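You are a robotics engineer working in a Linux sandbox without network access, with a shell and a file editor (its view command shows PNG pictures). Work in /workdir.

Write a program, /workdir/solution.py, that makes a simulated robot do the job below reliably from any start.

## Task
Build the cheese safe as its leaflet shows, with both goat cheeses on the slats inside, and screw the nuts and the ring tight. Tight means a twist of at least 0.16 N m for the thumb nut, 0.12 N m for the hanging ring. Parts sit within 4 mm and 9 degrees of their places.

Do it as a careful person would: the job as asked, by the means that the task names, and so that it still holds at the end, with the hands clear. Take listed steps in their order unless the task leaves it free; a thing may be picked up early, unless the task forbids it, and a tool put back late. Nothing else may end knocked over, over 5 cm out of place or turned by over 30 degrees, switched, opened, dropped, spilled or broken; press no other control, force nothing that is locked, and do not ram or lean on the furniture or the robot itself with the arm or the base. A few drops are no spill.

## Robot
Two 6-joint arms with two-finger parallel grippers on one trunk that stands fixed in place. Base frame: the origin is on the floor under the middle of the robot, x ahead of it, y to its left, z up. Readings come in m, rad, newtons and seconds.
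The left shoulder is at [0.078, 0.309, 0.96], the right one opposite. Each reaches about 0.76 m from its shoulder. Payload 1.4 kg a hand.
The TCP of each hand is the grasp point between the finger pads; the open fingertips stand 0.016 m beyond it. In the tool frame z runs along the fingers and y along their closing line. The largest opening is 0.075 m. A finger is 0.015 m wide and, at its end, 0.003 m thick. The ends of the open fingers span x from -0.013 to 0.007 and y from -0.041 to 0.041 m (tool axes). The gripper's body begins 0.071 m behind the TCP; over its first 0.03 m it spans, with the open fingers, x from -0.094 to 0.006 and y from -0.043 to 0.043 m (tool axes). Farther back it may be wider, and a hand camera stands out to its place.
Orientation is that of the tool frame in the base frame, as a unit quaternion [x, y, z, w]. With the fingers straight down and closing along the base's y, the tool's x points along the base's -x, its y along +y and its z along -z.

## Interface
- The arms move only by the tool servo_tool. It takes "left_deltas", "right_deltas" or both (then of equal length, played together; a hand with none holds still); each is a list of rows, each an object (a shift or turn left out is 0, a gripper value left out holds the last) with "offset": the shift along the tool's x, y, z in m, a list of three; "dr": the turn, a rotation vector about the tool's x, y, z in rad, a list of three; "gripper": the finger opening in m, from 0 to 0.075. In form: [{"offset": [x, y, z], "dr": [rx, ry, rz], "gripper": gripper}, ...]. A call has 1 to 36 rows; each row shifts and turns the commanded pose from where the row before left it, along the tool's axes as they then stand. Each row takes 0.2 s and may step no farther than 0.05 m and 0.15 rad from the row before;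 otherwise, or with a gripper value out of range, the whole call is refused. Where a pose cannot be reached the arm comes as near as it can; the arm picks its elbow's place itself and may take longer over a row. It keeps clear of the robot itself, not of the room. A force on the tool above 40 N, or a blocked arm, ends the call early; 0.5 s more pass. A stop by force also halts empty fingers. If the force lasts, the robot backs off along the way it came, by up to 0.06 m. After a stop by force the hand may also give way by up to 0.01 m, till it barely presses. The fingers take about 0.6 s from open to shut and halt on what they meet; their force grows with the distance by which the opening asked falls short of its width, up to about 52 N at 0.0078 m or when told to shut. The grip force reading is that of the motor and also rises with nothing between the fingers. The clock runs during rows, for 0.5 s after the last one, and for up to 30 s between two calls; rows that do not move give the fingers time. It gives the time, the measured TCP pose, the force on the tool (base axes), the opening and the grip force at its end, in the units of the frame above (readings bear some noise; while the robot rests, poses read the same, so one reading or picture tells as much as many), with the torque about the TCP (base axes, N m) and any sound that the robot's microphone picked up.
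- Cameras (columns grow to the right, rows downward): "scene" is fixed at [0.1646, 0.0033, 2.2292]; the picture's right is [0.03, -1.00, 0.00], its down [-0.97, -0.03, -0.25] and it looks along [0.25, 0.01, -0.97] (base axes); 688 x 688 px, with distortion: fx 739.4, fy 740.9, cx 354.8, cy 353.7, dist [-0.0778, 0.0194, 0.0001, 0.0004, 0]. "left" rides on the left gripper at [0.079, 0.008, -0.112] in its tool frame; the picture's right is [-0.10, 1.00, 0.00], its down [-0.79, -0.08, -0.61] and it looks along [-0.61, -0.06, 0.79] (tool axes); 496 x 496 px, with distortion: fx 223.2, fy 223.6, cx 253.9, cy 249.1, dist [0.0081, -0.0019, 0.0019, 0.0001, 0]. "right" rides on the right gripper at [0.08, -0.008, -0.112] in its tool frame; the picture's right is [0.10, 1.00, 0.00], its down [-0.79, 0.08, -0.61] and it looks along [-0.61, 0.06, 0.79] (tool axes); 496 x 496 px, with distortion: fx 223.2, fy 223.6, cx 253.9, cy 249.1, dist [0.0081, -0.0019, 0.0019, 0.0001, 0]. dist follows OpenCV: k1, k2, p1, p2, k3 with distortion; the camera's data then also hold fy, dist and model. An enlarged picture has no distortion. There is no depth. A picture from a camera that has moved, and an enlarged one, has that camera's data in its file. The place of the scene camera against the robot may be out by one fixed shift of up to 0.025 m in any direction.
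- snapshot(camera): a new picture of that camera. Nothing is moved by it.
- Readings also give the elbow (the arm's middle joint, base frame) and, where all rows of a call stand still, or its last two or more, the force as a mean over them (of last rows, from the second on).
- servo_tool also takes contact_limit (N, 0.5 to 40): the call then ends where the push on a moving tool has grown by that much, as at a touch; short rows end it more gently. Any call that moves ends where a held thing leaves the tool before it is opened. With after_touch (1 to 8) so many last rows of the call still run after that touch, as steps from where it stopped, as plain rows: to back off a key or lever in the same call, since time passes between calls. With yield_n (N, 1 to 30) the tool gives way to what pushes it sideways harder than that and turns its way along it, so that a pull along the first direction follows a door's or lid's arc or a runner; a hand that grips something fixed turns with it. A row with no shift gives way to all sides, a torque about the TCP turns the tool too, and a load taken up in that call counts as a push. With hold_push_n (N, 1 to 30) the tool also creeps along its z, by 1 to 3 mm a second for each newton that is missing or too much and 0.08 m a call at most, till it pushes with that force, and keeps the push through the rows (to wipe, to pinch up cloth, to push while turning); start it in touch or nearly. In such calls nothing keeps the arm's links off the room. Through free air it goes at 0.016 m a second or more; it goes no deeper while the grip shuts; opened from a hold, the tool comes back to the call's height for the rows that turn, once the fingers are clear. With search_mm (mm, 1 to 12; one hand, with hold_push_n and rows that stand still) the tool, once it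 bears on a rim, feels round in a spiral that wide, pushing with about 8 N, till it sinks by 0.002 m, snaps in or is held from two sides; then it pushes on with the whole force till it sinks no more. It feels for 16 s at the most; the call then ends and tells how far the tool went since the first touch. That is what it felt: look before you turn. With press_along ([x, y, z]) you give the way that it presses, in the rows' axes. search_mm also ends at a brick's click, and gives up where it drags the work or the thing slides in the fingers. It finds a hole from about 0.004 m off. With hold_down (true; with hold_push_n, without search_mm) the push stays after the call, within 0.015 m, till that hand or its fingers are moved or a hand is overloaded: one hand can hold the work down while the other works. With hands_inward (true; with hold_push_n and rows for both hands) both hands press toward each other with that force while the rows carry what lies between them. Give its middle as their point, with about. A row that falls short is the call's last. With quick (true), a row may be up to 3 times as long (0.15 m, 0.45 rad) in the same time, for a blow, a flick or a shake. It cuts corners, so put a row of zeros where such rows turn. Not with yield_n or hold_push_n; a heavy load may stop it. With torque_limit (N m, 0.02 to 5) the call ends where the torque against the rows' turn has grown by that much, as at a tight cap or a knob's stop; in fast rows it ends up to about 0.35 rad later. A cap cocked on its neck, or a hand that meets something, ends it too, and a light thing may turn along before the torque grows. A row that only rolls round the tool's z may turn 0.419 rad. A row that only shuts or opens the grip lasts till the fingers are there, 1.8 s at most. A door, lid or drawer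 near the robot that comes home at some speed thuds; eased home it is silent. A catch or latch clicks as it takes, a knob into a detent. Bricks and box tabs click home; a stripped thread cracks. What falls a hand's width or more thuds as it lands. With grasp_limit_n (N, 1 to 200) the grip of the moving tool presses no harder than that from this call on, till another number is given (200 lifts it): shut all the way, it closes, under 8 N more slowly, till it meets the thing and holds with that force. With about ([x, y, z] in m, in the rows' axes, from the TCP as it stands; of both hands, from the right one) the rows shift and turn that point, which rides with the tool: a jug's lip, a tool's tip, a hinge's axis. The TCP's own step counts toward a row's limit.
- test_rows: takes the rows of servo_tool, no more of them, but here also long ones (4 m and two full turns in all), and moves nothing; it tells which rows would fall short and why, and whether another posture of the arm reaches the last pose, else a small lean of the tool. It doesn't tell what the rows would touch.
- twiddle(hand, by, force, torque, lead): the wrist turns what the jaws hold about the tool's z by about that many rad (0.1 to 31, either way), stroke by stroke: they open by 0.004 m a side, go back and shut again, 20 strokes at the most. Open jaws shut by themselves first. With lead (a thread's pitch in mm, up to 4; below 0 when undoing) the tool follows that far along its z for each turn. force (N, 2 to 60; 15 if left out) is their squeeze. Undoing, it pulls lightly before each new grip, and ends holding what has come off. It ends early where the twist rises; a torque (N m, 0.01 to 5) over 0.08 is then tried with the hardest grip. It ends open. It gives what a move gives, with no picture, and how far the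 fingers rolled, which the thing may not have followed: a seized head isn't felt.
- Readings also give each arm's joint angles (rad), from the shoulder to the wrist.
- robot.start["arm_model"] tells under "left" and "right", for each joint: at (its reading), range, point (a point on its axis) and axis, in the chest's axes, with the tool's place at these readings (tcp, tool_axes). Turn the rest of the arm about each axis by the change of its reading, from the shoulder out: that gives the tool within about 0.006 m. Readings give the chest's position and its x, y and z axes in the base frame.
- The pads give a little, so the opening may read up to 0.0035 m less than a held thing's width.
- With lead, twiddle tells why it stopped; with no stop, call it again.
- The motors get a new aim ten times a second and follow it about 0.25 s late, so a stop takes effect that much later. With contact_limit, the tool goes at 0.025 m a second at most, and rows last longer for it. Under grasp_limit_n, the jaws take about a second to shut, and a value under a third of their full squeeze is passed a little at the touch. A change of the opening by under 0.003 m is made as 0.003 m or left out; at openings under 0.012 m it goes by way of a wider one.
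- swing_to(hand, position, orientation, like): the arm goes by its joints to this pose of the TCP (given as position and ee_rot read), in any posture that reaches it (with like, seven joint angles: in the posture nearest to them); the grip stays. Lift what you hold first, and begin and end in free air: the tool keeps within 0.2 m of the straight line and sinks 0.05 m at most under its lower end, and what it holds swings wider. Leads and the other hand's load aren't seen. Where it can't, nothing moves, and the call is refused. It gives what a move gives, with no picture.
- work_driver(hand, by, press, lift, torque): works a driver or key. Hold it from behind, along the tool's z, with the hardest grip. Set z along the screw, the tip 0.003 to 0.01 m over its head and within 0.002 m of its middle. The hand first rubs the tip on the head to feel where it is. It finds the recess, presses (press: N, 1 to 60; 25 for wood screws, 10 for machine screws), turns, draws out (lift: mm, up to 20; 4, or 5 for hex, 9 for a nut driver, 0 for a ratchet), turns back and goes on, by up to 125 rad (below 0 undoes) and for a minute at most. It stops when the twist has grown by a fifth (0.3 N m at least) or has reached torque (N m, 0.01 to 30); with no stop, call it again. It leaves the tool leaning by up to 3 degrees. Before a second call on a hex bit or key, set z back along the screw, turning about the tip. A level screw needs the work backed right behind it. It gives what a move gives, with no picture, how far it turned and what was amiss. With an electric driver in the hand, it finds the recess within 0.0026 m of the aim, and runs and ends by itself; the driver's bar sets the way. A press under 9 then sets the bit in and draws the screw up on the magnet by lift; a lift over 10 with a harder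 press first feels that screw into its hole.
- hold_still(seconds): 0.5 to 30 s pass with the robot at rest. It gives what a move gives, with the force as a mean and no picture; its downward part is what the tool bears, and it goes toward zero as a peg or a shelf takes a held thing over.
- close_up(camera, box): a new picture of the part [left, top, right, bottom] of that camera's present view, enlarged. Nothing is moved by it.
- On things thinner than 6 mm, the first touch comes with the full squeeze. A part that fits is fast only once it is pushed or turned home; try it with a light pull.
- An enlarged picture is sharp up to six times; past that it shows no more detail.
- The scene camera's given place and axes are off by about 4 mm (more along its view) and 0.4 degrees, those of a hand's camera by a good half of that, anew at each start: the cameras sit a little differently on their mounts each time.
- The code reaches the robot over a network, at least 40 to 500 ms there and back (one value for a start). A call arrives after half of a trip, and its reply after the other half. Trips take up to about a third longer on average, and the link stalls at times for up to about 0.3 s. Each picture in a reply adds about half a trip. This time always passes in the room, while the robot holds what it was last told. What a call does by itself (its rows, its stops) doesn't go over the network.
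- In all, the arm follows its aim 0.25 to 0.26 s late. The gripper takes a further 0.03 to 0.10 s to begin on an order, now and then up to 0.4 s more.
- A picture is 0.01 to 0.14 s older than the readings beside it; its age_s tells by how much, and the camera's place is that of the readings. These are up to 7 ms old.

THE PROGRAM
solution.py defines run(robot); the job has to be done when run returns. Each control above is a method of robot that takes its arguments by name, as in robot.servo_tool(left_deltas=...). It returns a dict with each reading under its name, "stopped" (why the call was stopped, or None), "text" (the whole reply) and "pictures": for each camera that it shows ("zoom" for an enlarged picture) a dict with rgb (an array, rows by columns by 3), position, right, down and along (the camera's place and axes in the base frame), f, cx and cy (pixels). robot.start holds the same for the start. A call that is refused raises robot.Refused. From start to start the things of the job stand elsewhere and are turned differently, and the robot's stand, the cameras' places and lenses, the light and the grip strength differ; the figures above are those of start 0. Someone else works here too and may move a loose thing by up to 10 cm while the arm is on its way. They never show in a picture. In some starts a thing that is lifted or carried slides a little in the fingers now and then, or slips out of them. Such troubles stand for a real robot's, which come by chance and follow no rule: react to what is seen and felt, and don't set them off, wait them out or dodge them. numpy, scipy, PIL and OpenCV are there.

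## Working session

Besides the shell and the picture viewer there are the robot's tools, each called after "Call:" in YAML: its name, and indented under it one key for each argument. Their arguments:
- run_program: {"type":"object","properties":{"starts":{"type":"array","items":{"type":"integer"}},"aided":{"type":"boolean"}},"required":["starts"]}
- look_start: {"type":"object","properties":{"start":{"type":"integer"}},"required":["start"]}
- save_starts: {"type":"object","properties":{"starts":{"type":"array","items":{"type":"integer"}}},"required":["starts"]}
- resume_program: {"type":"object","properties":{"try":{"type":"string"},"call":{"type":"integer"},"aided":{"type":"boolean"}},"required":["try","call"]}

Start 0 reads:
time_s: 0.0
left_position: [0.2788, 0.4332, 1.0065]
left_ee_rot: [-0.001, 1.0, 0.004, 0.0]
left_wrist_force: [1.6, 0.2, -1.2]
left_wrist_torque: [-0.01, -0.02, 0.0]
left_finger_gap: 0.0749
left_finger_force: 0.1
left_joint angles: [-0.466, 0.087, 0.0, 1.63, 1.422, 1.578, -0.464]
left_elbow: [0.0981, 0.3191, 1.2231]
right_position: [0.2382, -0.4858, 0.9626]
right_ee_rot: [0.002, 1.0, -0.005, 0.0]
right_wrist_force: [0.0, -0.6, 0.0]
right_wrist_torque: [-0.02, 0.03, -0.01]
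right_finger_gap: 0.0749
right_finger_force: 0.1
right_joint angles: [-0.693, 0.063, 0.0, 1.827, 1.244, 1.578, -0.689]
right_elbow: [0.0878, -0.323, 1.2229]
chest position: [0.0002, -0.0, 0.9599]
chest axes: [[1.0, 0.0, 0.0], [0.0, 1.0, 0.0], [0.0, 0.0, 1.0]]
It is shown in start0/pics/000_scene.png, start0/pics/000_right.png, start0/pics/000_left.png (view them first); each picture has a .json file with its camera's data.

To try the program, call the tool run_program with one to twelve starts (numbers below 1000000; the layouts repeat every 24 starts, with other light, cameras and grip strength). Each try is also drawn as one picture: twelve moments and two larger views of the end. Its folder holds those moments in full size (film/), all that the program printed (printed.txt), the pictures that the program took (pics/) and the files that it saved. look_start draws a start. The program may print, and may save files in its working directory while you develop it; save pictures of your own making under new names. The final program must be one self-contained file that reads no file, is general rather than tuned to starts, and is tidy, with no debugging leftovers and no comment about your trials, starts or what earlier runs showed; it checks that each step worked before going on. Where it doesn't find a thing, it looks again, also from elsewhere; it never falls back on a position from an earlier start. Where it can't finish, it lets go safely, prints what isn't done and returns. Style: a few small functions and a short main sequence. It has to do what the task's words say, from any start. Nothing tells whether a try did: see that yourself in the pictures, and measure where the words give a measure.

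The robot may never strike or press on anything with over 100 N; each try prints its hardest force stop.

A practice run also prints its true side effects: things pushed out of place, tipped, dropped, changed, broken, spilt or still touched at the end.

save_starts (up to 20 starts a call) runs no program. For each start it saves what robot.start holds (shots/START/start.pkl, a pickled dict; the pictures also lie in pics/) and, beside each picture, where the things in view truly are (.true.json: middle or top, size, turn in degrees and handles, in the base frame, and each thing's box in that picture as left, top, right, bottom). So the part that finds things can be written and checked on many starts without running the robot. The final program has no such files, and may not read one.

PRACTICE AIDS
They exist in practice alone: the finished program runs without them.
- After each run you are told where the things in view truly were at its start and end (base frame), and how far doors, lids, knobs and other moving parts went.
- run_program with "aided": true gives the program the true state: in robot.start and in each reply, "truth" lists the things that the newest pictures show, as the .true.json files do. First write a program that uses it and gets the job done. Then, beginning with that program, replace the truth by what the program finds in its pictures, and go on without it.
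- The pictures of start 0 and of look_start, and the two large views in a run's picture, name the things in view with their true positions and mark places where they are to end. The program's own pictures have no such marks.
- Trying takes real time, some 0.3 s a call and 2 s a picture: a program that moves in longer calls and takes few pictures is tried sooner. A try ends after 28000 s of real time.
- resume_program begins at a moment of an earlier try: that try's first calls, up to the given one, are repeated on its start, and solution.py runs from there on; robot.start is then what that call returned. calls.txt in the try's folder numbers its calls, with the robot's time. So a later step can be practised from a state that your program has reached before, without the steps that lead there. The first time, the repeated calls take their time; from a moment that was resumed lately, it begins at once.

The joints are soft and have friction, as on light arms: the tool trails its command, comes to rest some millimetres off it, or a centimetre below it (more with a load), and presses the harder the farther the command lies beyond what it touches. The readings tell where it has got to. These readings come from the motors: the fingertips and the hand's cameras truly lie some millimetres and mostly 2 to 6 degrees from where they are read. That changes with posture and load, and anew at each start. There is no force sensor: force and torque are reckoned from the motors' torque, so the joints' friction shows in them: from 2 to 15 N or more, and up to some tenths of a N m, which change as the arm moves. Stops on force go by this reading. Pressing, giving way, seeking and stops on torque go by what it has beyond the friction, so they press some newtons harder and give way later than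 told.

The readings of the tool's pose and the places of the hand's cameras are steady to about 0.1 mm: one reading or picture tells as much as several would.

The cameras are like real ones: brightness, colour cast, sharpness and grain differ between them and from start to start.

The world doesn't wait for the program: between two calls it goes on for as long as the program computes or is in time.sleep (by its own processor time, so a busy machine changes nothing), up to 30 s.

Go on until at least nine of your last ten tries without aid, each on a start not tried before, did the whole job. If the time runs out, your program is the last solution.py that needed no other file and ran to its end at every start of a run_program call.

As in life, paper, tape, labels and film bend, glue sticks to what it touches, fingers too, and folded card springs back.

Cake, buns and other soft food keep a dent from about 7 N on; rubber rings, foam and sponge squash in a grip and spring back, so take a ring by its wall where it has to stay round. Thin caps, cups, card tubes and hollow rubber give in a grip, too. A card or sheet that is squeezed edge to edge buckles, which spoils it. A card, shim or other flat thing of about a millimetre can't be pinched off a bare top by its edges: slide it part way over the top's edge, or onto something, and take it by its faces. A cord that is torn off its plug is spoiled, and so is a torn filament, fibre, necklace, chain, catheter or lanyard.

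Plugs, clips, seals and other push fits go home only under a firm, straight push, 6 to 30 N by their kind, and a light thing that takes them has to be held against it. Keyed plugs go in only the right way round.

```bash
cd /workdir; ls -laR . | head -50; nproc; free -g; python3 -c "import numpy, scipy, cv2, PIL; print(numpy.__version__, scipy.__version__, cv2.__version__, PIL.__version__)"; python3 --version
```

```text
.:
total 16
drwxr-xr-x  4 agent agent 4096 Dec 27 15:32 .
drwxr-xr-x 22 root  root  4096 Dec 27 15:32 ..
drwxr-xr-x  2 agent agent 4096 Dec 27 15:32 pics
drwxr-xr-x  3 agent agent 4096 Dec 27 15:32 start0

./pics:
total 8
drwxr-xr-x 2 agent agent 4096 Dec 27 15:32 .
drwxr-xr-x 4 agent agent 4096 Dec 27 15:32 ..

./start0:
total 12
drwxr-xr-x 3 agent agent 4096 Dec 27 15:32 .
drwxr-xr-x 4 agent agent 4096 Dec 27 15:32 ..
drwxr-xr-x 2 agent agent 4096 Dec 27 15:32 pics

./start0/pics:
total 1164
drwxr-xr-x 2 agent agent   4096 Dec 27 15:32 .
drwxr-xr-x 3 agent agent   4096 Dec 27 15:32 ..
-rw-r--r-- 1 agent agent    277 Jan  1  1970 000_left.json
-rw-r--r-- 1 agent agent 280609 Jan  1  1970 000_left.png
-rw-r--r-- 1 agent agent    277 Jan  1  1970 000_right.json
-rw-r--r-- 1 agent agent 264050 Jan  1  1970 000_right.png
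-rw-r--r-- 1 agent agent    274 Jan  1  1970 000_scene.json
-rw-r--r-- 1 agent agent 619055 Jan  1  1970 000_scene.png
2
               total        used        free      shared  buff/cache   available
Mem:               3           0           3           0           0           3
Swap:              0           0           0
2.3.5 1.16.1 4.12.0 12.3.0
Python 3.13.15
```

View /workdir/start0/pics/000_scene.png

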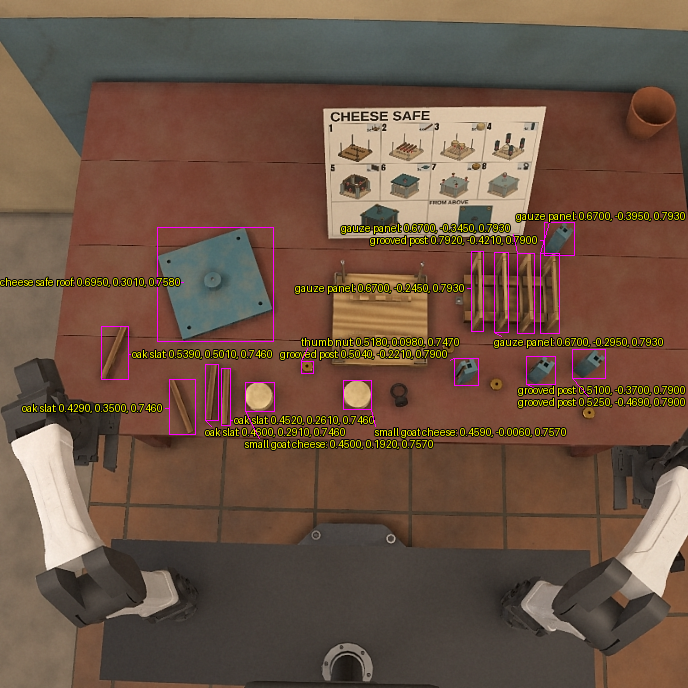

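View /workdir/start0/pics/000_right.png

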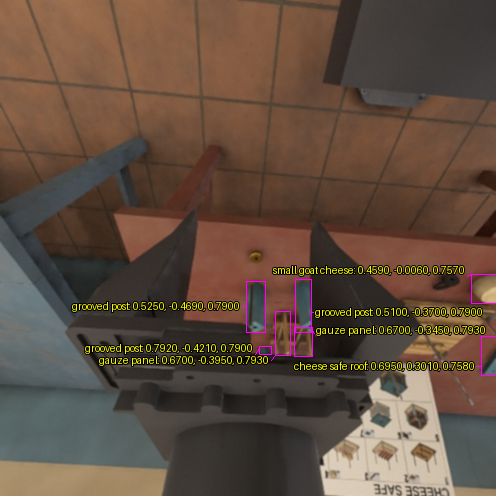

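View /workdir/start0/pics/000_left.png

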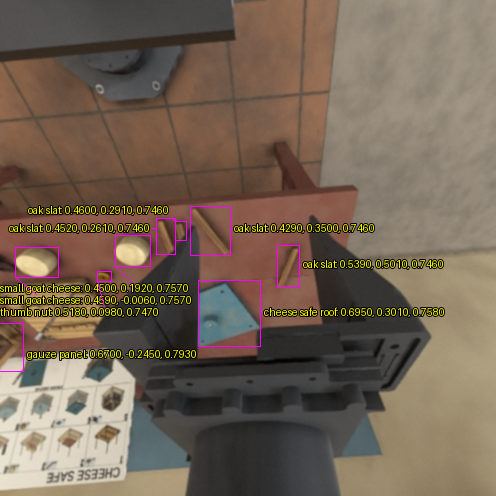

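Call:
save_starts:
  starts: [0,1,2,3,4,5,6,7,8,9,10,11]

```text
shots/0: start.pkl, pics/000_scene.true.json, pics/000_right.true.json, pics/000_left.true.json
shots/1: start.pkl, pics/000_scene.true.json, pics/000_right.true.json, pics/000_left.true.json
shots/2: start.pkl, pics/000_scene.true.json, pics/000_right.true.json, pics/000_left.true.json
shots/3: start.pkl, pics/000_scene.true.json, pics/000_right.true.json, pics/000_left.true.json
shots/4: start.pkl, pics/000_scene.true.json, pics/000_right.true.json, pics/000_left.true.json
shots/5: start.pkl, pics/000_scene.true.json, pics/000_right.true.json, pics/000_left.true.json
shots/6: start.pkl, pics/000_scene.true.json, pics/000_right.true.json, pics/000_left.true.json
shots/7: start.pkl, pics/000_scene.true.json, pics/000_right.true.json, pics/000_left.true.json
shots/8: start.pkl, pics/000_scene.true.json, pics/000_right.true.json, pics/000_left.true.json
shots/9: start.pkl, pics/000_scene.true.json, pics/000_right.true.json, pics/000_left.true.json
shots/10: start.pkl, pics/000_scene.true.json, pics/000_right.true.json, pics/000_left.true.json
shots/11: start.pkl, pics/000_scene.true.json, pics/000_right.true.json, pics/000_left.true.json
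```

```bash
cd /workdir; cat start0/pics/*.json; ls -R shots | head -40
```

```text
{"position": [0.1987, 0.4402, 1.1183], "right": [0.0932, 0.9956, 0.0088], "down": [0.7875, -0.0791, 0.6113], "along": [0.6093, -0.0501, -0.7914], "f": 223.2, "cx": 253.9, "cy": 249.1, "fy": 223.6, "dist": [0.0081, -0.0019, 0.0019, 0.0001, 0], "model": "radial", "age_s": 0.102}{"position": [0.1587, -0.4928, 1.0739], "right": [-0.0955, 0.9954, -0.0087], "down": [0.7867, 0.0809, 0.612], "along": [0.6099, 0.0517, -0.7908], "f": 223.2, "cx": 253.9, "cy": 249.1, "fy": 223.6, "dist": [0.0081, -0.0019, 0.0019, 0.0001, 0], "model": "radial", "age_s": 0.115}{"position": [0.1646, 0.0033, 2.2292], "right": [0.0299, -0.9996, 0.0], "down": [-0.9683, -0.029, -0.2481], "along": [0.248, 0.0074, -0.9687], "f": 739.4, "cx": 354.8, "cy": 353.7, "fy": 740.9, "dist": [-0.0778, 0.0194, 0.0001, 0.0004, 0], "model": "radial", "age_s": 0.102}shots:
0
1
10
11
2
3
4
5
6
7
8
9

shots/0:
pics
start.pkl

shots/0/pics:
000_left.json
000_left.png
000_left.true.json
000_right.json
000_right.png
000_right.true.json
000_scene.json
000_scene.png
000_scene.true.json

shots/1:
pics
start.pkl

shots/1/pics:
000_left.json
000_left.png
000_left.true.json
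000_right.json
000_right.png
000_right.true.json
```

```bash
cd /workdir; cat shots/0/pics/000_scene.true.json; echo; python3 -c "
import pickle
d=pickle.load(open('shots/0/start.pkl','rb'))
for k,v in d.items():
    if k=='pictures':
        for c,p in v.items():
            print(c,{a:(b if a!='rgb' else b.shape) for a,b in p.items()})
    else: print(k,v)
"
```

```text
{"time_s": 0.0, "things": [{"name": "grooved post", "centre": [0.51, -0.37, 0.79], "size": [0.026, 0.026, 0.1], "yaw": -33.0, "tilt": 0, "foot_top_z": [0.74, 0.84], "box": [526, 356, 555, 384]}, {"name": "gauze panel", "centre": [0.67, -0.245, 0.793], "size": [0.139, 0.006, 0.099], "yaw": 0.0, "tilt": 0, "foot_top_z": [0.744, 0.843], "box": [471, 251, 483, 331]}, {"name": "oak slat", "centre": [0.539, 0.501, 0.746], "size": [0.012, 0.116, 0.012], "yaw": 73.0, "tilt": 0, "foot_top_z": [0.74, 0.752], "box": [101, 326, 128, 379]}, {"name": "grooved post", "centre": [0.504, -0.221, 0.79], "size": [0.026, 0.026, 0.1], "yaw": 21.0, "tilt": 0, "foot_top_z": [0.74, 0.84], "box": [454, 358, 478, 385]}, {"name": "gauze panel", "centre": [0.67, -0.295, 0.793], "size": [0.139, 0.006, 0.099], "yaw": 0.0, "tilt": 0, "foot_top_z": [0.744, 0.843], "box": [494, 252, 508, 332]}, {"name": "oak slat", "centre": [0.429, 0.35, 0.746], "size": [0.012, 0.116, 0.012], "yaw": -65.0, "tilt": 0, "foot_top_z": [0.74, 0.752], "box": [169, 379, 195, 434]}, {"name": "grooved post", "centre": [0.792, -0.421, 0.79], "size": [0.026, 0.026, 0.1], "yaw": -42.0, "tilt": 0, "foot_top_z": [0.74, 0.84], "box": [544, 222, 574, 255]}, {"name": "gauze panel", "centre": [0.67, -0.345, 0.793], "size": [0.139, 0.006, 0.099], "yaw": 0.0, "tilt": 0, "foot_top_z": [0.744, 0.843], "box": [517, 253, 534, 333]}, {"name": "oak slat", "centre": [0.46, 0.291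, 0.746], "size": [0.012, 0.116, 0.012], "yaw": -92.0, "tilt": 0, "foot_top_z": [0.74, 0.752], "box": [205, 364, 218, 420]}, {"name": "grooved post", "centre": [0.525, -0.469, 0.79], "size": [0.026, 0.026, 0.1], "yaw": -130.0, "tilt": 0, "foot_top_z": [0.74, 0.84], "box": [572, 349, 605, 378]}, {"name": "gauze panel", "centre": [0.67, -0.395, 0.793], "size": [0.139, 0.006, 0.099], "yaw": 0.0, "tilt": 0, "foot_top_z": [0.744, 0.843], "box": [540, 253, 559, 333]}, {"name": "oak slat", "centre": [0.452, 0.261, 0.746], "size": [0.012, 0.116, 0.012], "yaw": -89.0, "tilt": 0, "foot_top_z": [0.74, 0.752], "box": [221, 368, 230, 425]}, {"name": "small goat cheese", "centre": [0.45, 0.192, 0.757], "size": [0.056, 0.056, 0.034], "yaw": -99.0, "tilt": 0, "foot_top_z": [0.74, 0.774], "box": [245, 382, 274, 411]}, {"name": "small goat cheese", "centre": [0.459, -0.006, 0.757], "size": [0.056, 0.056, 0.034], "yaw": 61.0, "tilt": 0, "foot_top_z": [0.74, 0.774], "box": [343, 380, 371, 409]}, {"name": "cheese safe roof", "centre": [0.695, 0.301, 0.758], "size": [0.196, 0.196, 0.037], "yaw": 111.0, "tilt": 0, "foot_top_z": [0.74, 0.777], "box": [157, 227, 273, 341]}, {"name": "thumb nut", "centre": [0.518, 0.098, 0.747], "size": [0.024, 0.024, 0.014], "yaw": -15.0, "tilt": 0, "foot_top_z": [0.74, 0.754], "box": [301, 361, 313, 373]}]}
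stopped None
text time_s: 0.0
left_position: [0.2788, 0.4332, 1.0065]
left_ee_rot: [-0.001, 1.0, 0.004, 0.0]
left_wrist_force: [1.6, 0.2, -1.2]
left_wrist_torque: [-0.01, -0.02, 0.0]
left_finger_gap: 0.0749
left_finger_force: 0.1
left_joint angles: [-0.466, 0.087, 0.0, 1.63, 1.422, 1.578, -0.464]
left_elbow: [0.0981, 0.3191, 1.2231]
right_position: [0.2382, -0.4858, 0.9626]
right_ee_rot: [0.002, 1.0, -0.005, 0.0]
right_wrist_force: [0.0, -0.6, 0.0]
right_wrist_torque: [-0.02, 0.03, -0.01]
right_finger_gap: 0.0749
right_finger_force: 0.1
right_joint angles: [-0.693, 0.063, 0.0, 1.827, 1.244, 1.578, -0.689]
right_elbow: [0.0878, -0.323, 1.2229]
chest position: [0.0002, -0.0, 0.9599]
chest axes: [[1.0, 0.0, 0.0], [0.0, 1.0, 0.0], [0.0, 0.0, 1.0]]
time_s 0.0
left_position [0.2788, 0.4332, 1.0065]
left_ee_rot [-0.001, 1.0, 0.004, 0.0]
left_wrist_force [1.6, 0.2, -1.2]
left_wrist_torque [-0.01, -0.02, 0.0]
left_finger_gap 0.0749
left_finger_force 0.1
left_joint angles [-0.466, 0.087, 0.0, 1.63, 1.422, 1.578, -0.464]
left_elbow [0.0981, 0.3191, 1.2231]
right_position [0.2382, -0.4858, 0.9626]
right_ee_rot [0.002, 1.0, -0.005, 0.0]
right_wrist_force [0.0, -0.6, 0.0]
right_wrist_torque [-0.02, 0.03, -0.01]
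right_finger_gap 0.0749
right_finger_force 0.1
right_joint angles [-0.693, 0.063, 0.0, 1.827, 1.244, 1.578, -0.689]
right_elbow [0.0878, -0.323, 1.2229]
chest position [0.0002, -0.0, 0.9599]
chest axes [[1.0, 0.0, 0.0], [0.0, 1.0, 0.0], [0.0, 0.0, 1.0]]
scene {'position': array([0.1646, 0.0033, 2.2292]), 'right': array([ 0.0299, -0.9996,  0.    ]), 'down': array([-0.9683, -0.029 , -0.2481]), 'along': array([ 0.248 ,  0.0074, -0.9687]), 'f': 739.4, 'cx': 354.8, 'cy': 353.7, 'fy': 740.9, 'dist': array([-0.0778,  0.0194,  0.0001,  0.0004,  0.    ]), 'model': 'radial', 'age_s': 0.102, 'rgb': (688, 688, 3)}
right {'position': array([ 0.1587, -0.4928,  1.0739]), 'right': array([-0.0955,  0.9954, -0.0087]), 'down': array([0.7867, 0.0809, 0.612 ]), 'along': array([ 0.6099,  0.0517, -0.7908]), 'f': 223.2, 'cx': 253.9, 'cy': 249.1, 'fy': 223.6, 'dist': array([ 0.0081, -0.0019,  0.0019,  0.0001,  0.    ]), 'model': 'radial', 'age_s': 0.115, 'rgb': (496, 496, 3)}
left {'position': array([0.1987, 0.4402, 1.1183]), 'right': array([0.0932, 0.9956, 0.0088]), 'down': array([ 0.7875, -0.0791,  0.6113]), 'along': array([ 0.6093, -0.0501, -0.7914]), 'f': 223.2, 'cx': 253.9, 'cy': 249.1, 'fy': 223.6, 'dist': array([ 0.0081, -0.0019,  0.0019,  0.0001,  0.    ]), 'model': 'radial', 'age_s': 0.102, 'rgb': (496, 496, 3)}
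arm_model {'left': {'at': [-0.466, 0.08674, 0.0, 1.62979, 1.42244, 1.57795, -0.46373], 'range': [[-2.58309, 3.01942], [-1.53589, 2.05949], [0.0, 0.0], [0.03491, 3.05433], [-1.53589, 1.53589], [0.03491, 3.10669], [-2.05949, 2.05949]], 'point': [[0.06, 0.3, -0.0409], [0.0779, 0.309, 0.0], [0.0779, 0.309, 0.0], [0.0983, 0.3192, 0.263], [0.3226, 0.4321, 0.2868], [0.3581, 0.4499, 0.2129], [0.3228, 0.4324, 0.1775]], 'axis': [[0.0, 0.0, -1.0], [-0.4493, 0.8934, 0.0], [0.0, 0.0, 0.0], [-0.4493, 0.8934, 0.0], [-0.4493, 0.8934, 0.0], [0.8934, 0.4493, 0.0027], [0.0008, -0.0076, 1.0]], 'slides': [False, False, False, False, False, False, False], 'tcp': [0.2787, 0.4333, 0.0465], 'tool_axes': [[-1.0, -0.0023, 0.0007], [-0.0023, 1.0, 0.0076], [-0.0008, 0.0076, -1.0]]}, 'right': {'at': [-0.6929, 0.06318, 0.0, 1.82806, 1.24372, 1.5783, -0.68906], 'range': [[-2.58309, 3.01942], [-1.53589, 2.05949], [0.0, 0.0], [0.03491, 3.05433], [-1.53589, 1.53589], [0.03491, 3.10669], [-2.05949, 2.05949]], 'point': [[0.06, -0.3, -0.0409], [0.0754, -0.3128, 0.0], [0.0754, -0.3128, 0.0], [0.0882, -0.3234, 0.2635], [0.2817, -0.484, 0.2432], [0.3124, -0.5096, 0.1695], [0.282, -0.4847, 0.1339]], 'axis': [[0.0, 0.0, 1.0], [0.6388, 0.7694, 0.0], [0.0, 0.0, 0.0], [0.6388, 0.7694, 0.0], [0.6388, 0.7694, 0.0], [-0.7693, 0.6388, -0.0065], [0.0003, -0.0099, -1.0]], 'slides': [False, False, False, False, False, False, False], 'tcp': [0.2381, -0.4858, 0.0029], 'tool_axes': [[-1.0, 0.0039, -0.0003], [0.0039, 0.9999, -0.0099], [0.0003, -0.0099, -1.0]]}}
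```

Call:
save_starts:
  starts: [12,13,14,15,16,17,18,19,20,21,22,23]

```text
shots/12: start.pkl, pics/000_scene.true.json, pics/000_right.true.json, pics/000_left.true.json
shots/13: start.pkl, pics/000_scene.true.json, pics/000_right.true.json, pics/000_left.true.json
shots/14: start.pkl, pics/000_scene.true.json, pics/000_right.true.json, pics/000_left.true.json
shots/15: start.pkl, pics/000_scene.true.json, pics/000_right.true.json, pics/000_left.true.json
shots/16: start.pkl, pics/000_scene.true.json, pics/000_right.true.json, pics/000_left.true.json
shots/17: start.pkl, pics/000_scene.true.json, pics/000_right.true.json, pics/000_left.true.json
shots/18: start.pkl, pics/000_scene.true.json, pics/000_right.true.json, pics/000_left.true.json
shots/19: start.pkl, pics/000_scene.true.json, pics/000_right.true.json, pics/000_left.true.json
shots/20: start.pkl, pics/000_scene.true.json, pics/000_right.true.json, pics/000_left.true.json
shots/21: start.pkl, pics/000_scene.true.json, pics/000_right.true.json, pics/000_left.true.json
shots/22: start.pkl, pics/000_scene.true.json, pics/000_right.true.json, pics/000_left.true.json
shots/23: start.pkl, pics/000_scene.true.json, pics/000_right.true.json, pics/000_left.true.json
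```

```bash
cd /workdir; mkdir -p tmp; python3 -c "
from PIL import Image
for g in range(6):
    W=Image.new('RGB',(2*688*1,2*400))
    for i in range(4):
        s=g*4+i
        im=Image.open(f'shots/{s}/pics/000_scene.png').crop((0,70,688,470))
        W.paste(im,((i%2)*688,(i//2)*400))
    W.save(f'tmp/m{g}.png')
"
cat > solution.py <<'E'
import pickle
def run(robot):
    for i,b in enumerate([[320,100,435,215],[430,100,545,215],[320,160,435,275],[430,160,545,275],[320,255,435,370],[450,235,565,350],[155,225,275,345],[340,340,455,455],[430,330,545,445],[190,340,320,470],[510,325,625,440]]):
        r=robot.close_up(camera="scene",box=b)
        print(r['text'], {k:(v if k!='rgb' else v.shape) for k,v in r['pictures']['zoom'].items()})
    print(robot.start.get('truth'))
    print([a for a in dir(robot) if not a.startswith('_')])
E
```

```text
(no output)
```

Call:
run_program:
  starts: [0]
  aided: true

```text
start 0: the program ran to its end; ended at 6 s after 11 calls; force stops 0; side effects: none; picture: runs/003_start0/film.png
truly, at the start (base frame, m): grooved post middle [0.51, -0.37, 0.79], turned -33.0 degrees; gauze panel middle [0.67, -0.245, 0.793], turned 0.0 degrees; oak slat middle [0.539, 0.501, 0.746], turned 73.0 degrees; grooved post middle [0.504, -0.221, 0.79], turned 21.0 degrees; gauze panel middle [0.67, -0.295, 0.793], turned 0.0 degrees; oak slat middle [0.429, 0.35, 0.746], turned -65.0 degrees; grooved post middle [0.792, -0.421, 0.79], turned -42.0 degrees; gauze panel middle [0.67, -0.345, 0.793], turned 0.0 degrees; oak slat middle [0.46, 0.291, 0.746], turned -92.0 degrees; grooved post middle [0.525, -0.469, 0.79], turned -130.0 degrees; gauze panel middle [0.67, -0.395, 0.793], turned 0.0 degrees; oak slat middle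 [0.452, 0.261, 0.746], turned -89.0 degrees; small goat cheese middle [0.45, 0.192, 0.757], turned -99.0 degrees; small goat cheese middle [0.459, -0.006, 0.757], turned 61.0 degrees; cheese safe roof middle [0.695, 0.301, 0.758], turned 111.0 degrees; thumb nut middle [0.518, 0.098, 0.747], turned -15.0 degrees
truly, at the end (base frame, m): grooved post middle [0.51, -0.37, 0.79], turned -33.0 degrees; gauze panel middle [0.67, -0.245, 0.793], turned 0.0 degrees; oak slat middle [0.539, 0.501, 0.746], turned 73.0 degrees; grooved post middle [0.504, -0.221, 0.79], turned 21.0 degrees; gauze panel middle [0.67, -0.295, 0.793], turned 0.0 degrees; oak slat middle [0.429, 0.35, 0.746], turned -65.0 degrees; grooved post middle [0.792, -0.421, 0.79], turned -42.0 degrees; gauze panel middle [0.67, -0.345, 0.793], turned 0.0 degrees; oak slat middle [0.46, 0.291, 0.746], turned -92.0 degrees; grooved post middle [0.525, -0.469, 0.79], turned -130.0 degrees; gauze panel middle [0.67, -0.395, 0.793], turned 0.0 degrees; oak slat middle [0.452, 0.261, 0.746], turned -89.0 degrees; small goat cheese middle [0.45, 0.192, 0.757], turned -99.0 degrees; small goat cheese middle [0.459, -0.006, 0.757], turned 61.0 degrees; cheese safe roof middle [0.695, 0.301, 0.758], turned 111.0 degrees; thumb nut middle [0.518, 0.098, 0.747], turned -15.0 degrees
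: array([ 0.0299, -0.9996,  0.    ]), 'down': array([-0.9683, -0.029 , -0.2481]), 'along': array([ 0.248 ,  0.0074, -0.9687]), 'f': 4333.2, 'cx': -912.6, 'cy': 173.5, 'age_s': 0.121, 'rgb': (688, 688, 3)}
[{'name': 'grooved post', 'centre': [0.51, -0.37, 0.79], 'size': [0.026, 0.026, 0.1], 'yaw': -33.0, 'tilt': 0, 'foot_top_z': [0.74, 0.84]}, {'name': 'gauze panel', 'centre': [0.67, -0.245, 0.793], 'size': [0.139, 0.006, 0.099], 'yaw': 0.0, 'tilt': 0, 'foot_top_z': [0.744, 0.843]}, {'name': 'oak slat', 'centre': [0.539, 0.501, 0.746], 'size': [0.012, 0.116, 0.012], 'yaw': 73.0, 'tilt': 0, 'foot_top_z': [0.74, 0.752]}, {'name': 'grooved post', 'centre': [0.504, -0.221, 0.79], 'size': [0.026, 0.026, 0.1], 'yaw': 21.0, 'tilt': 0, 'foot_top_z': [0.74, 0.84]}, {'name': 'gauze panel', 'centre': [0.67, -0.295, 0.793], 'size': [0.139, 0.006, 0.099], 'yaw': 0.0, 'tilt': 0, 'foot_top_z': [0.744, 0.843]}, {'name': 'oak slat', 'centre': [0.429, 0.35, 0.746], 'size': [0.012, 0.116, 0.012], 'yaw': -65.0, 'tilt': 0, 'foot_top_z': [0.74, 0.752]}, {'name': 'grooved post', 'centre': [0.792, -0.421, 0.79], 'size': [0.026, 0.026, 0.1], 'yaw': -42.0, 'tilt': 0, 'foot_top_z': [0.74, 0.84]}, {'name': 'gauze panel', 'centre': [0.67, -0.345, 0.793], 'size': [0.139, 0.006, 0.099], 'yaw': 0.0, 'tilt': 0, 'foot_top_z': [0.744, 0.843]}, {'name': 'oak slat', 'centre': [0.46, 0.291, 0.746], 'size': [0.012, 0.116, 0.012], 'yaw': -92.0, 'tilt': 0, 'foot_top_z': [0.74, 0.752]}, {'name': 'grooved post', 'centre': [0.525, -0.469, 0.79], 'size': [0.026, 0.026, 0.1], 'yaw': -130.0, 'tilt': 0, 'foot_top_z': [0.74, 0.84]}, {'name': 'gauze panel', 'centre': [0.67, -0.395, 0.793], 'size': [0.139, 0.006, 0.099], 'yaw': 0.0, 'tilt': 0, 'foot_top_z': [0.744, 0.843]}, {'name': 'oak slat', 'centre': [0.452, 0.261, 0.746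], 'size': [0.012, 0.116, 0.012], 'yaw': -89.0, 'tilt': 0, 'foot_top_z': [0.74, 0.752]}, {'name': 'small goat cheese', 'centre': [0.45, 0.192, 0.757], 'size': [0.056, 0.056, 0.034], 'yaw': -99.0, 'tilt': 0, 'foot_top_z': [0.74, 0.774]}, {'name': 'small goat cheese', 'centre': [0.459, -0.006, 0.757], 'size': [0.056, 0.056, 0.034], 'yaw': 61.0, 'tilt': 0, 'foot_top_z': [0.74, 0.774]}, {'name': 'cheese safe roof', 'centre': [0.695, 0.301, 0.758], 'size': [0.196, 0.196, 0.037], 'yaw': 111.0, 'tilt': 0, 'foot_top_z': [0.74, 0.777]}, {'name': 'thumb nut', 'centre': [0.518, 0.098, 0.747], 'size': [0.024, 0.024, 0.014], 'yaw': -15.0, 'tilt': 0, 'foot_top_z': [0.74, 0.754]}]
['Refused', 'start']
```

```bash
cd /workdir; ls -R runs/003_start0; cat runs/003_start0/calls.txt; head -c 2500 runs/003_start0/printed.txt
```

```text
runs/003_start0:
calls.txt
film
film.png
pics
printed.txt
solution.py

runs/003_start0/film:
00_0s.png
01_0s.png
02_0s.png
03_5s.png
04_5s.png
05_5s.png
06_5s.png
07_5s.png
08_5s.png
09_6s.png
10_6s.png
11_6s.png

runs/003_start0/pics:
000_left.json
000_left.png
000_right.json
000_right.png
000_scene.json
000_scene.png
001_zoom.json
001_zoom.png
002_zoom.json
002_zoom.png
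003_zoom.json
003_zoom.png
004_zoom.json
004_zoom.png
005_zoom.json
005_zoom.png
006_zoom.json
006_zoom.png
007_zoom.json
007_zoom.png
008_zoom.json
008_zoom.png
009_zoom.json
009_zoom.png
010_zoom.json
010_zoom.png
011_zoom.json
011_zoom.png
1 0.2 s close_up
2 0.7 s close_up
3 1.2 s close_up
4 1.7 s close_up
5 2.2 s close_up
6 2.7 s close_up
7 3.2 s close_up
8 3.8 s close_up
9 4.2 s close_up
10 4.7 s close_up
11 5.2 s close_up
5.88 times; it has an f, cx and cy of its own {'position': array([0.1646, 0.0033, 2.2292]), 'right': array([ 0.0299, -0.9996,  0.    ]), 'down': array([-0.9683, -0.029 , -0.2481]), 'along': array([ 0.248 ,  0.0074, -0.9687]), 'f': 4349.1, 'cx': 209.1, 'cy': 1504.2, 'age_s': 0.101, 'rgb': (688, 688, 3)}
5.83 times; it has an f, cx and cy of its own {'position': array([0.1646, 0.0033, 2.2292]), 'right': array([ 0.0299, -0.9996,  0.    ]), 'down': array([-0.9683, -0.029 , -0.2481]), 'along': array([ 0.248 ,  0.0074, -0.9687]), 'f': 4314.3, 'cx': -438.6, 'cy': 1498.1, 'age_s': 0.123, 'rgb': (688, 688, 3)}
5.93 times; it has an f, cx and cy of its own {'position': array([0.1646, 0.0033, 2.2292]), 'right': array([ 0.0299, -0.9996,  0.    ]), 'down': array([-0.9683, -0.029 , -0.2481]), 'along': array([ 0.248 ,  0.0074, -0.9687]), 'f': 4387.5, 'cx': 208.4, 'cy': 1154.2, 'age_s': 0.127, 'rgb': (688, 688, 3)}
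5.89 times; it has an f, cx and cy of its own {'position': array([0.1646, 0.0033, 2.2292]), 'right': array([ 0.0299, -0.9996,  0.    ]), 'down': array([-0.9683, -0.029 , -0.2481]), 'along': array([ 0.248 ,  0.0074, -0.9687]), 'f': 4355.4, 'cx': -443.8, 'cy': 1150.8, 'age_s': 0.115, 'rgb': (688, 688, 3)}
5.97 times; it has an f, cx and cy of its own {'position': array([0.1646, 0.0033, 2.2292]), 'right': array([ 0.0299, -0.9996,  0.    ]), 'down': array([-0.9683, -0.029 , -0.2481]), 'along': array([ 0.248 ,  0.0074, -0.9687]), 'f': 4413.6, 'cx': 208.1, 'cy': 590.2, 'age_s': 0.103, 'rgb': (688, 688, 3)}
5.90 times; it has an f, cx and cy of its own {'position': array([0.1646, 0.0033, 2.2292]), 'right': array([ 0.0299, -0.9996,  0.    ]), 'down': array([-0.9683, -0.029 , -0.2481]), 'along': array([ 0.248 ,  0.0074, -0.9687]), 'f': 4365.0, 'cx': -562.9, 'cy': 707.3, 'age_s': 0.097, 'rgb': (688, 688, 3)}
5.66 times; it has an f, cx and cy of its own {'position': array([0.1646, 0.0033, 2.2292]), 'right': array([ 0.0299, -0.9996,  0.    ]), 'down': array([-0.9683, -0.029 , -0.2481]), 'along': array([ 0.248 ,  0.0074, -0.9687]), 'f': 4183.9, 'cx': 1139.8, 'cy': 735.0, 'age_s': 0.105, 'rgb': (688, 688, 3)}
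5.97 times; it has an f, cx and cy of its own {'position': array([0.1646, 0.0033, 2.2292]), 'right': array([ 0.0299, -0.9996,  0.    ]), 'down': array([-0.9683, -0.029 , -0.2481]), 'along': array([ 0.248 ,  0.0074, -0.9687]), 'f': 4413.6, 'cx': 88.2, 'cy': 82.3, 'age_s': 0.103, 'rgb': (688, 688, 3)}
5.93 times; it has an f, cx and cy of its own {'position': array([0.16
```

View /workdir/runs/003_start0/film.png

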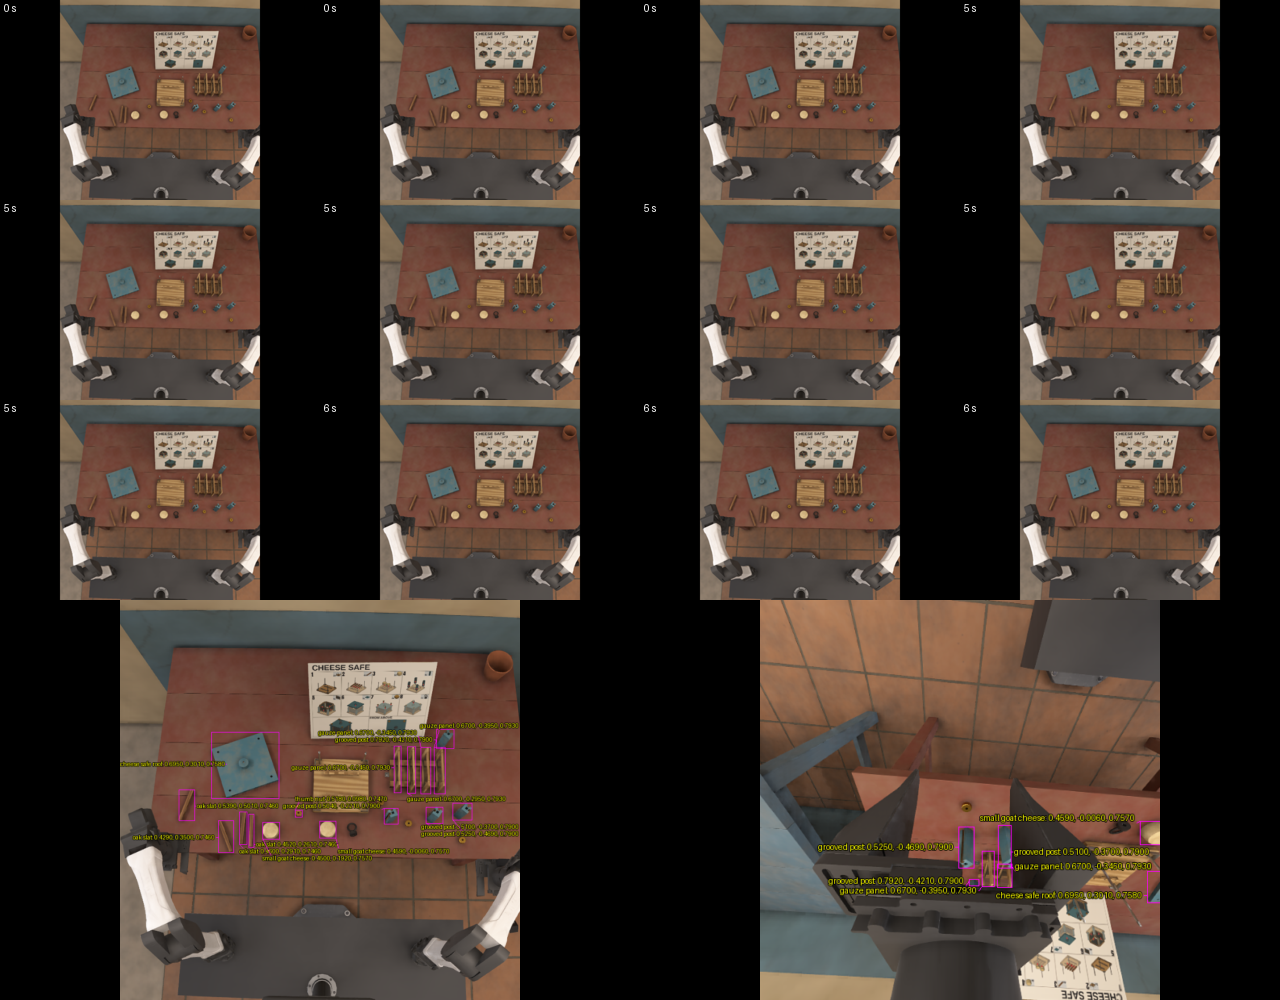

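View /workdir/tmp/m0.png

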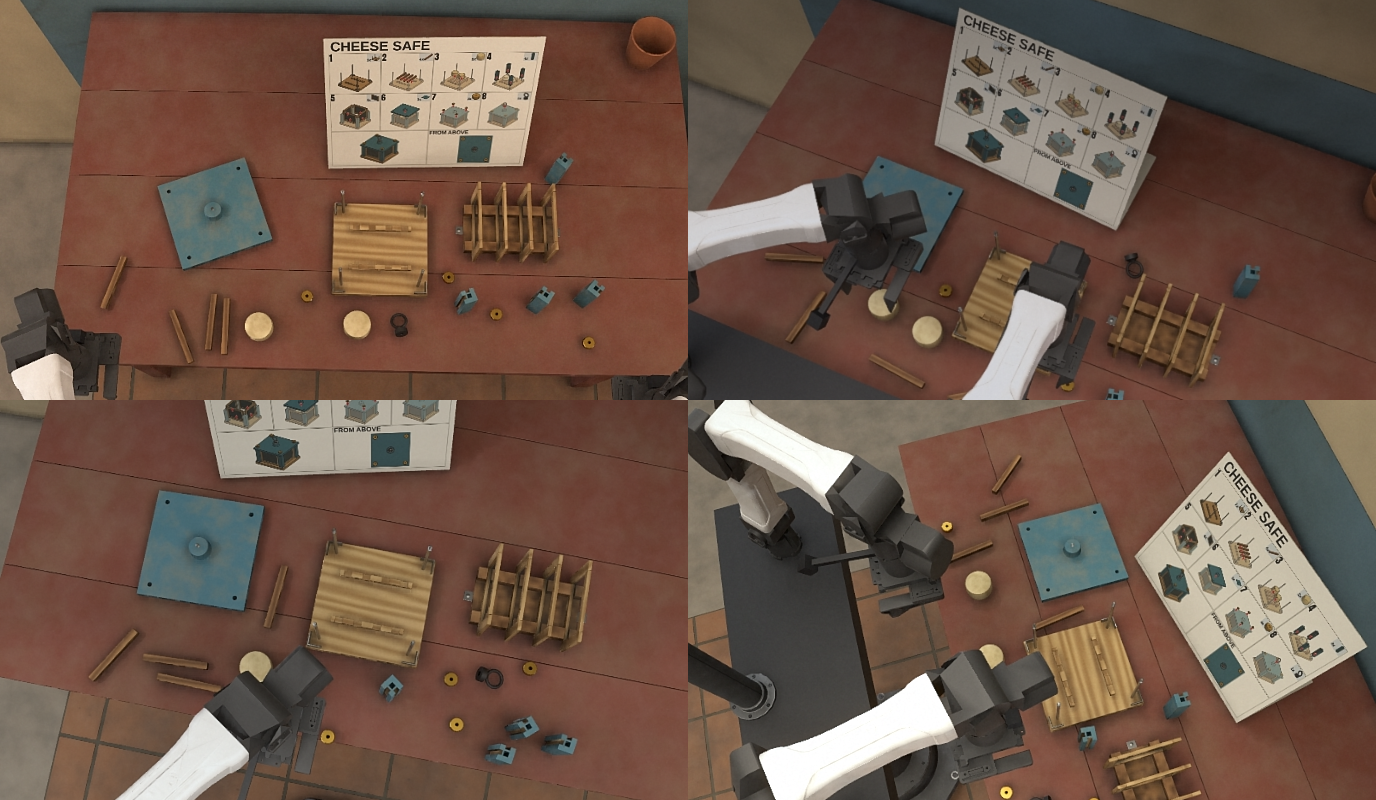

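```bash
cd /workdir; python3 -c "
from PIL import Image
W=Image.new('RGB',(1376,1376))
for i in range(4):
    W.paste(Image.open(f'runs/003_start0/pics/00{i+1}_zoom.png'),((i%2)*688,(i//2)*688))
W.save('tmp/a.png')
W=Image.new('RGB',(1376,1376))
for i in range(4):
    W.paste(Image.open(f'runs/003_start0/pics/00{i+5}_zoom.png'),((i%2)*688,(i//2)*688))
W.save('tmp/b.png')
W=Image.new('RGB',(1376,1376))
for i in range(3):
    W.paste(Image.open(f'runs/003_start0/pics/{i+9:03d}_zoom.png'),((i%2)*688,(i//2)*688))
W.save('tmp/c.png')
"
```

```text
(no output)
```

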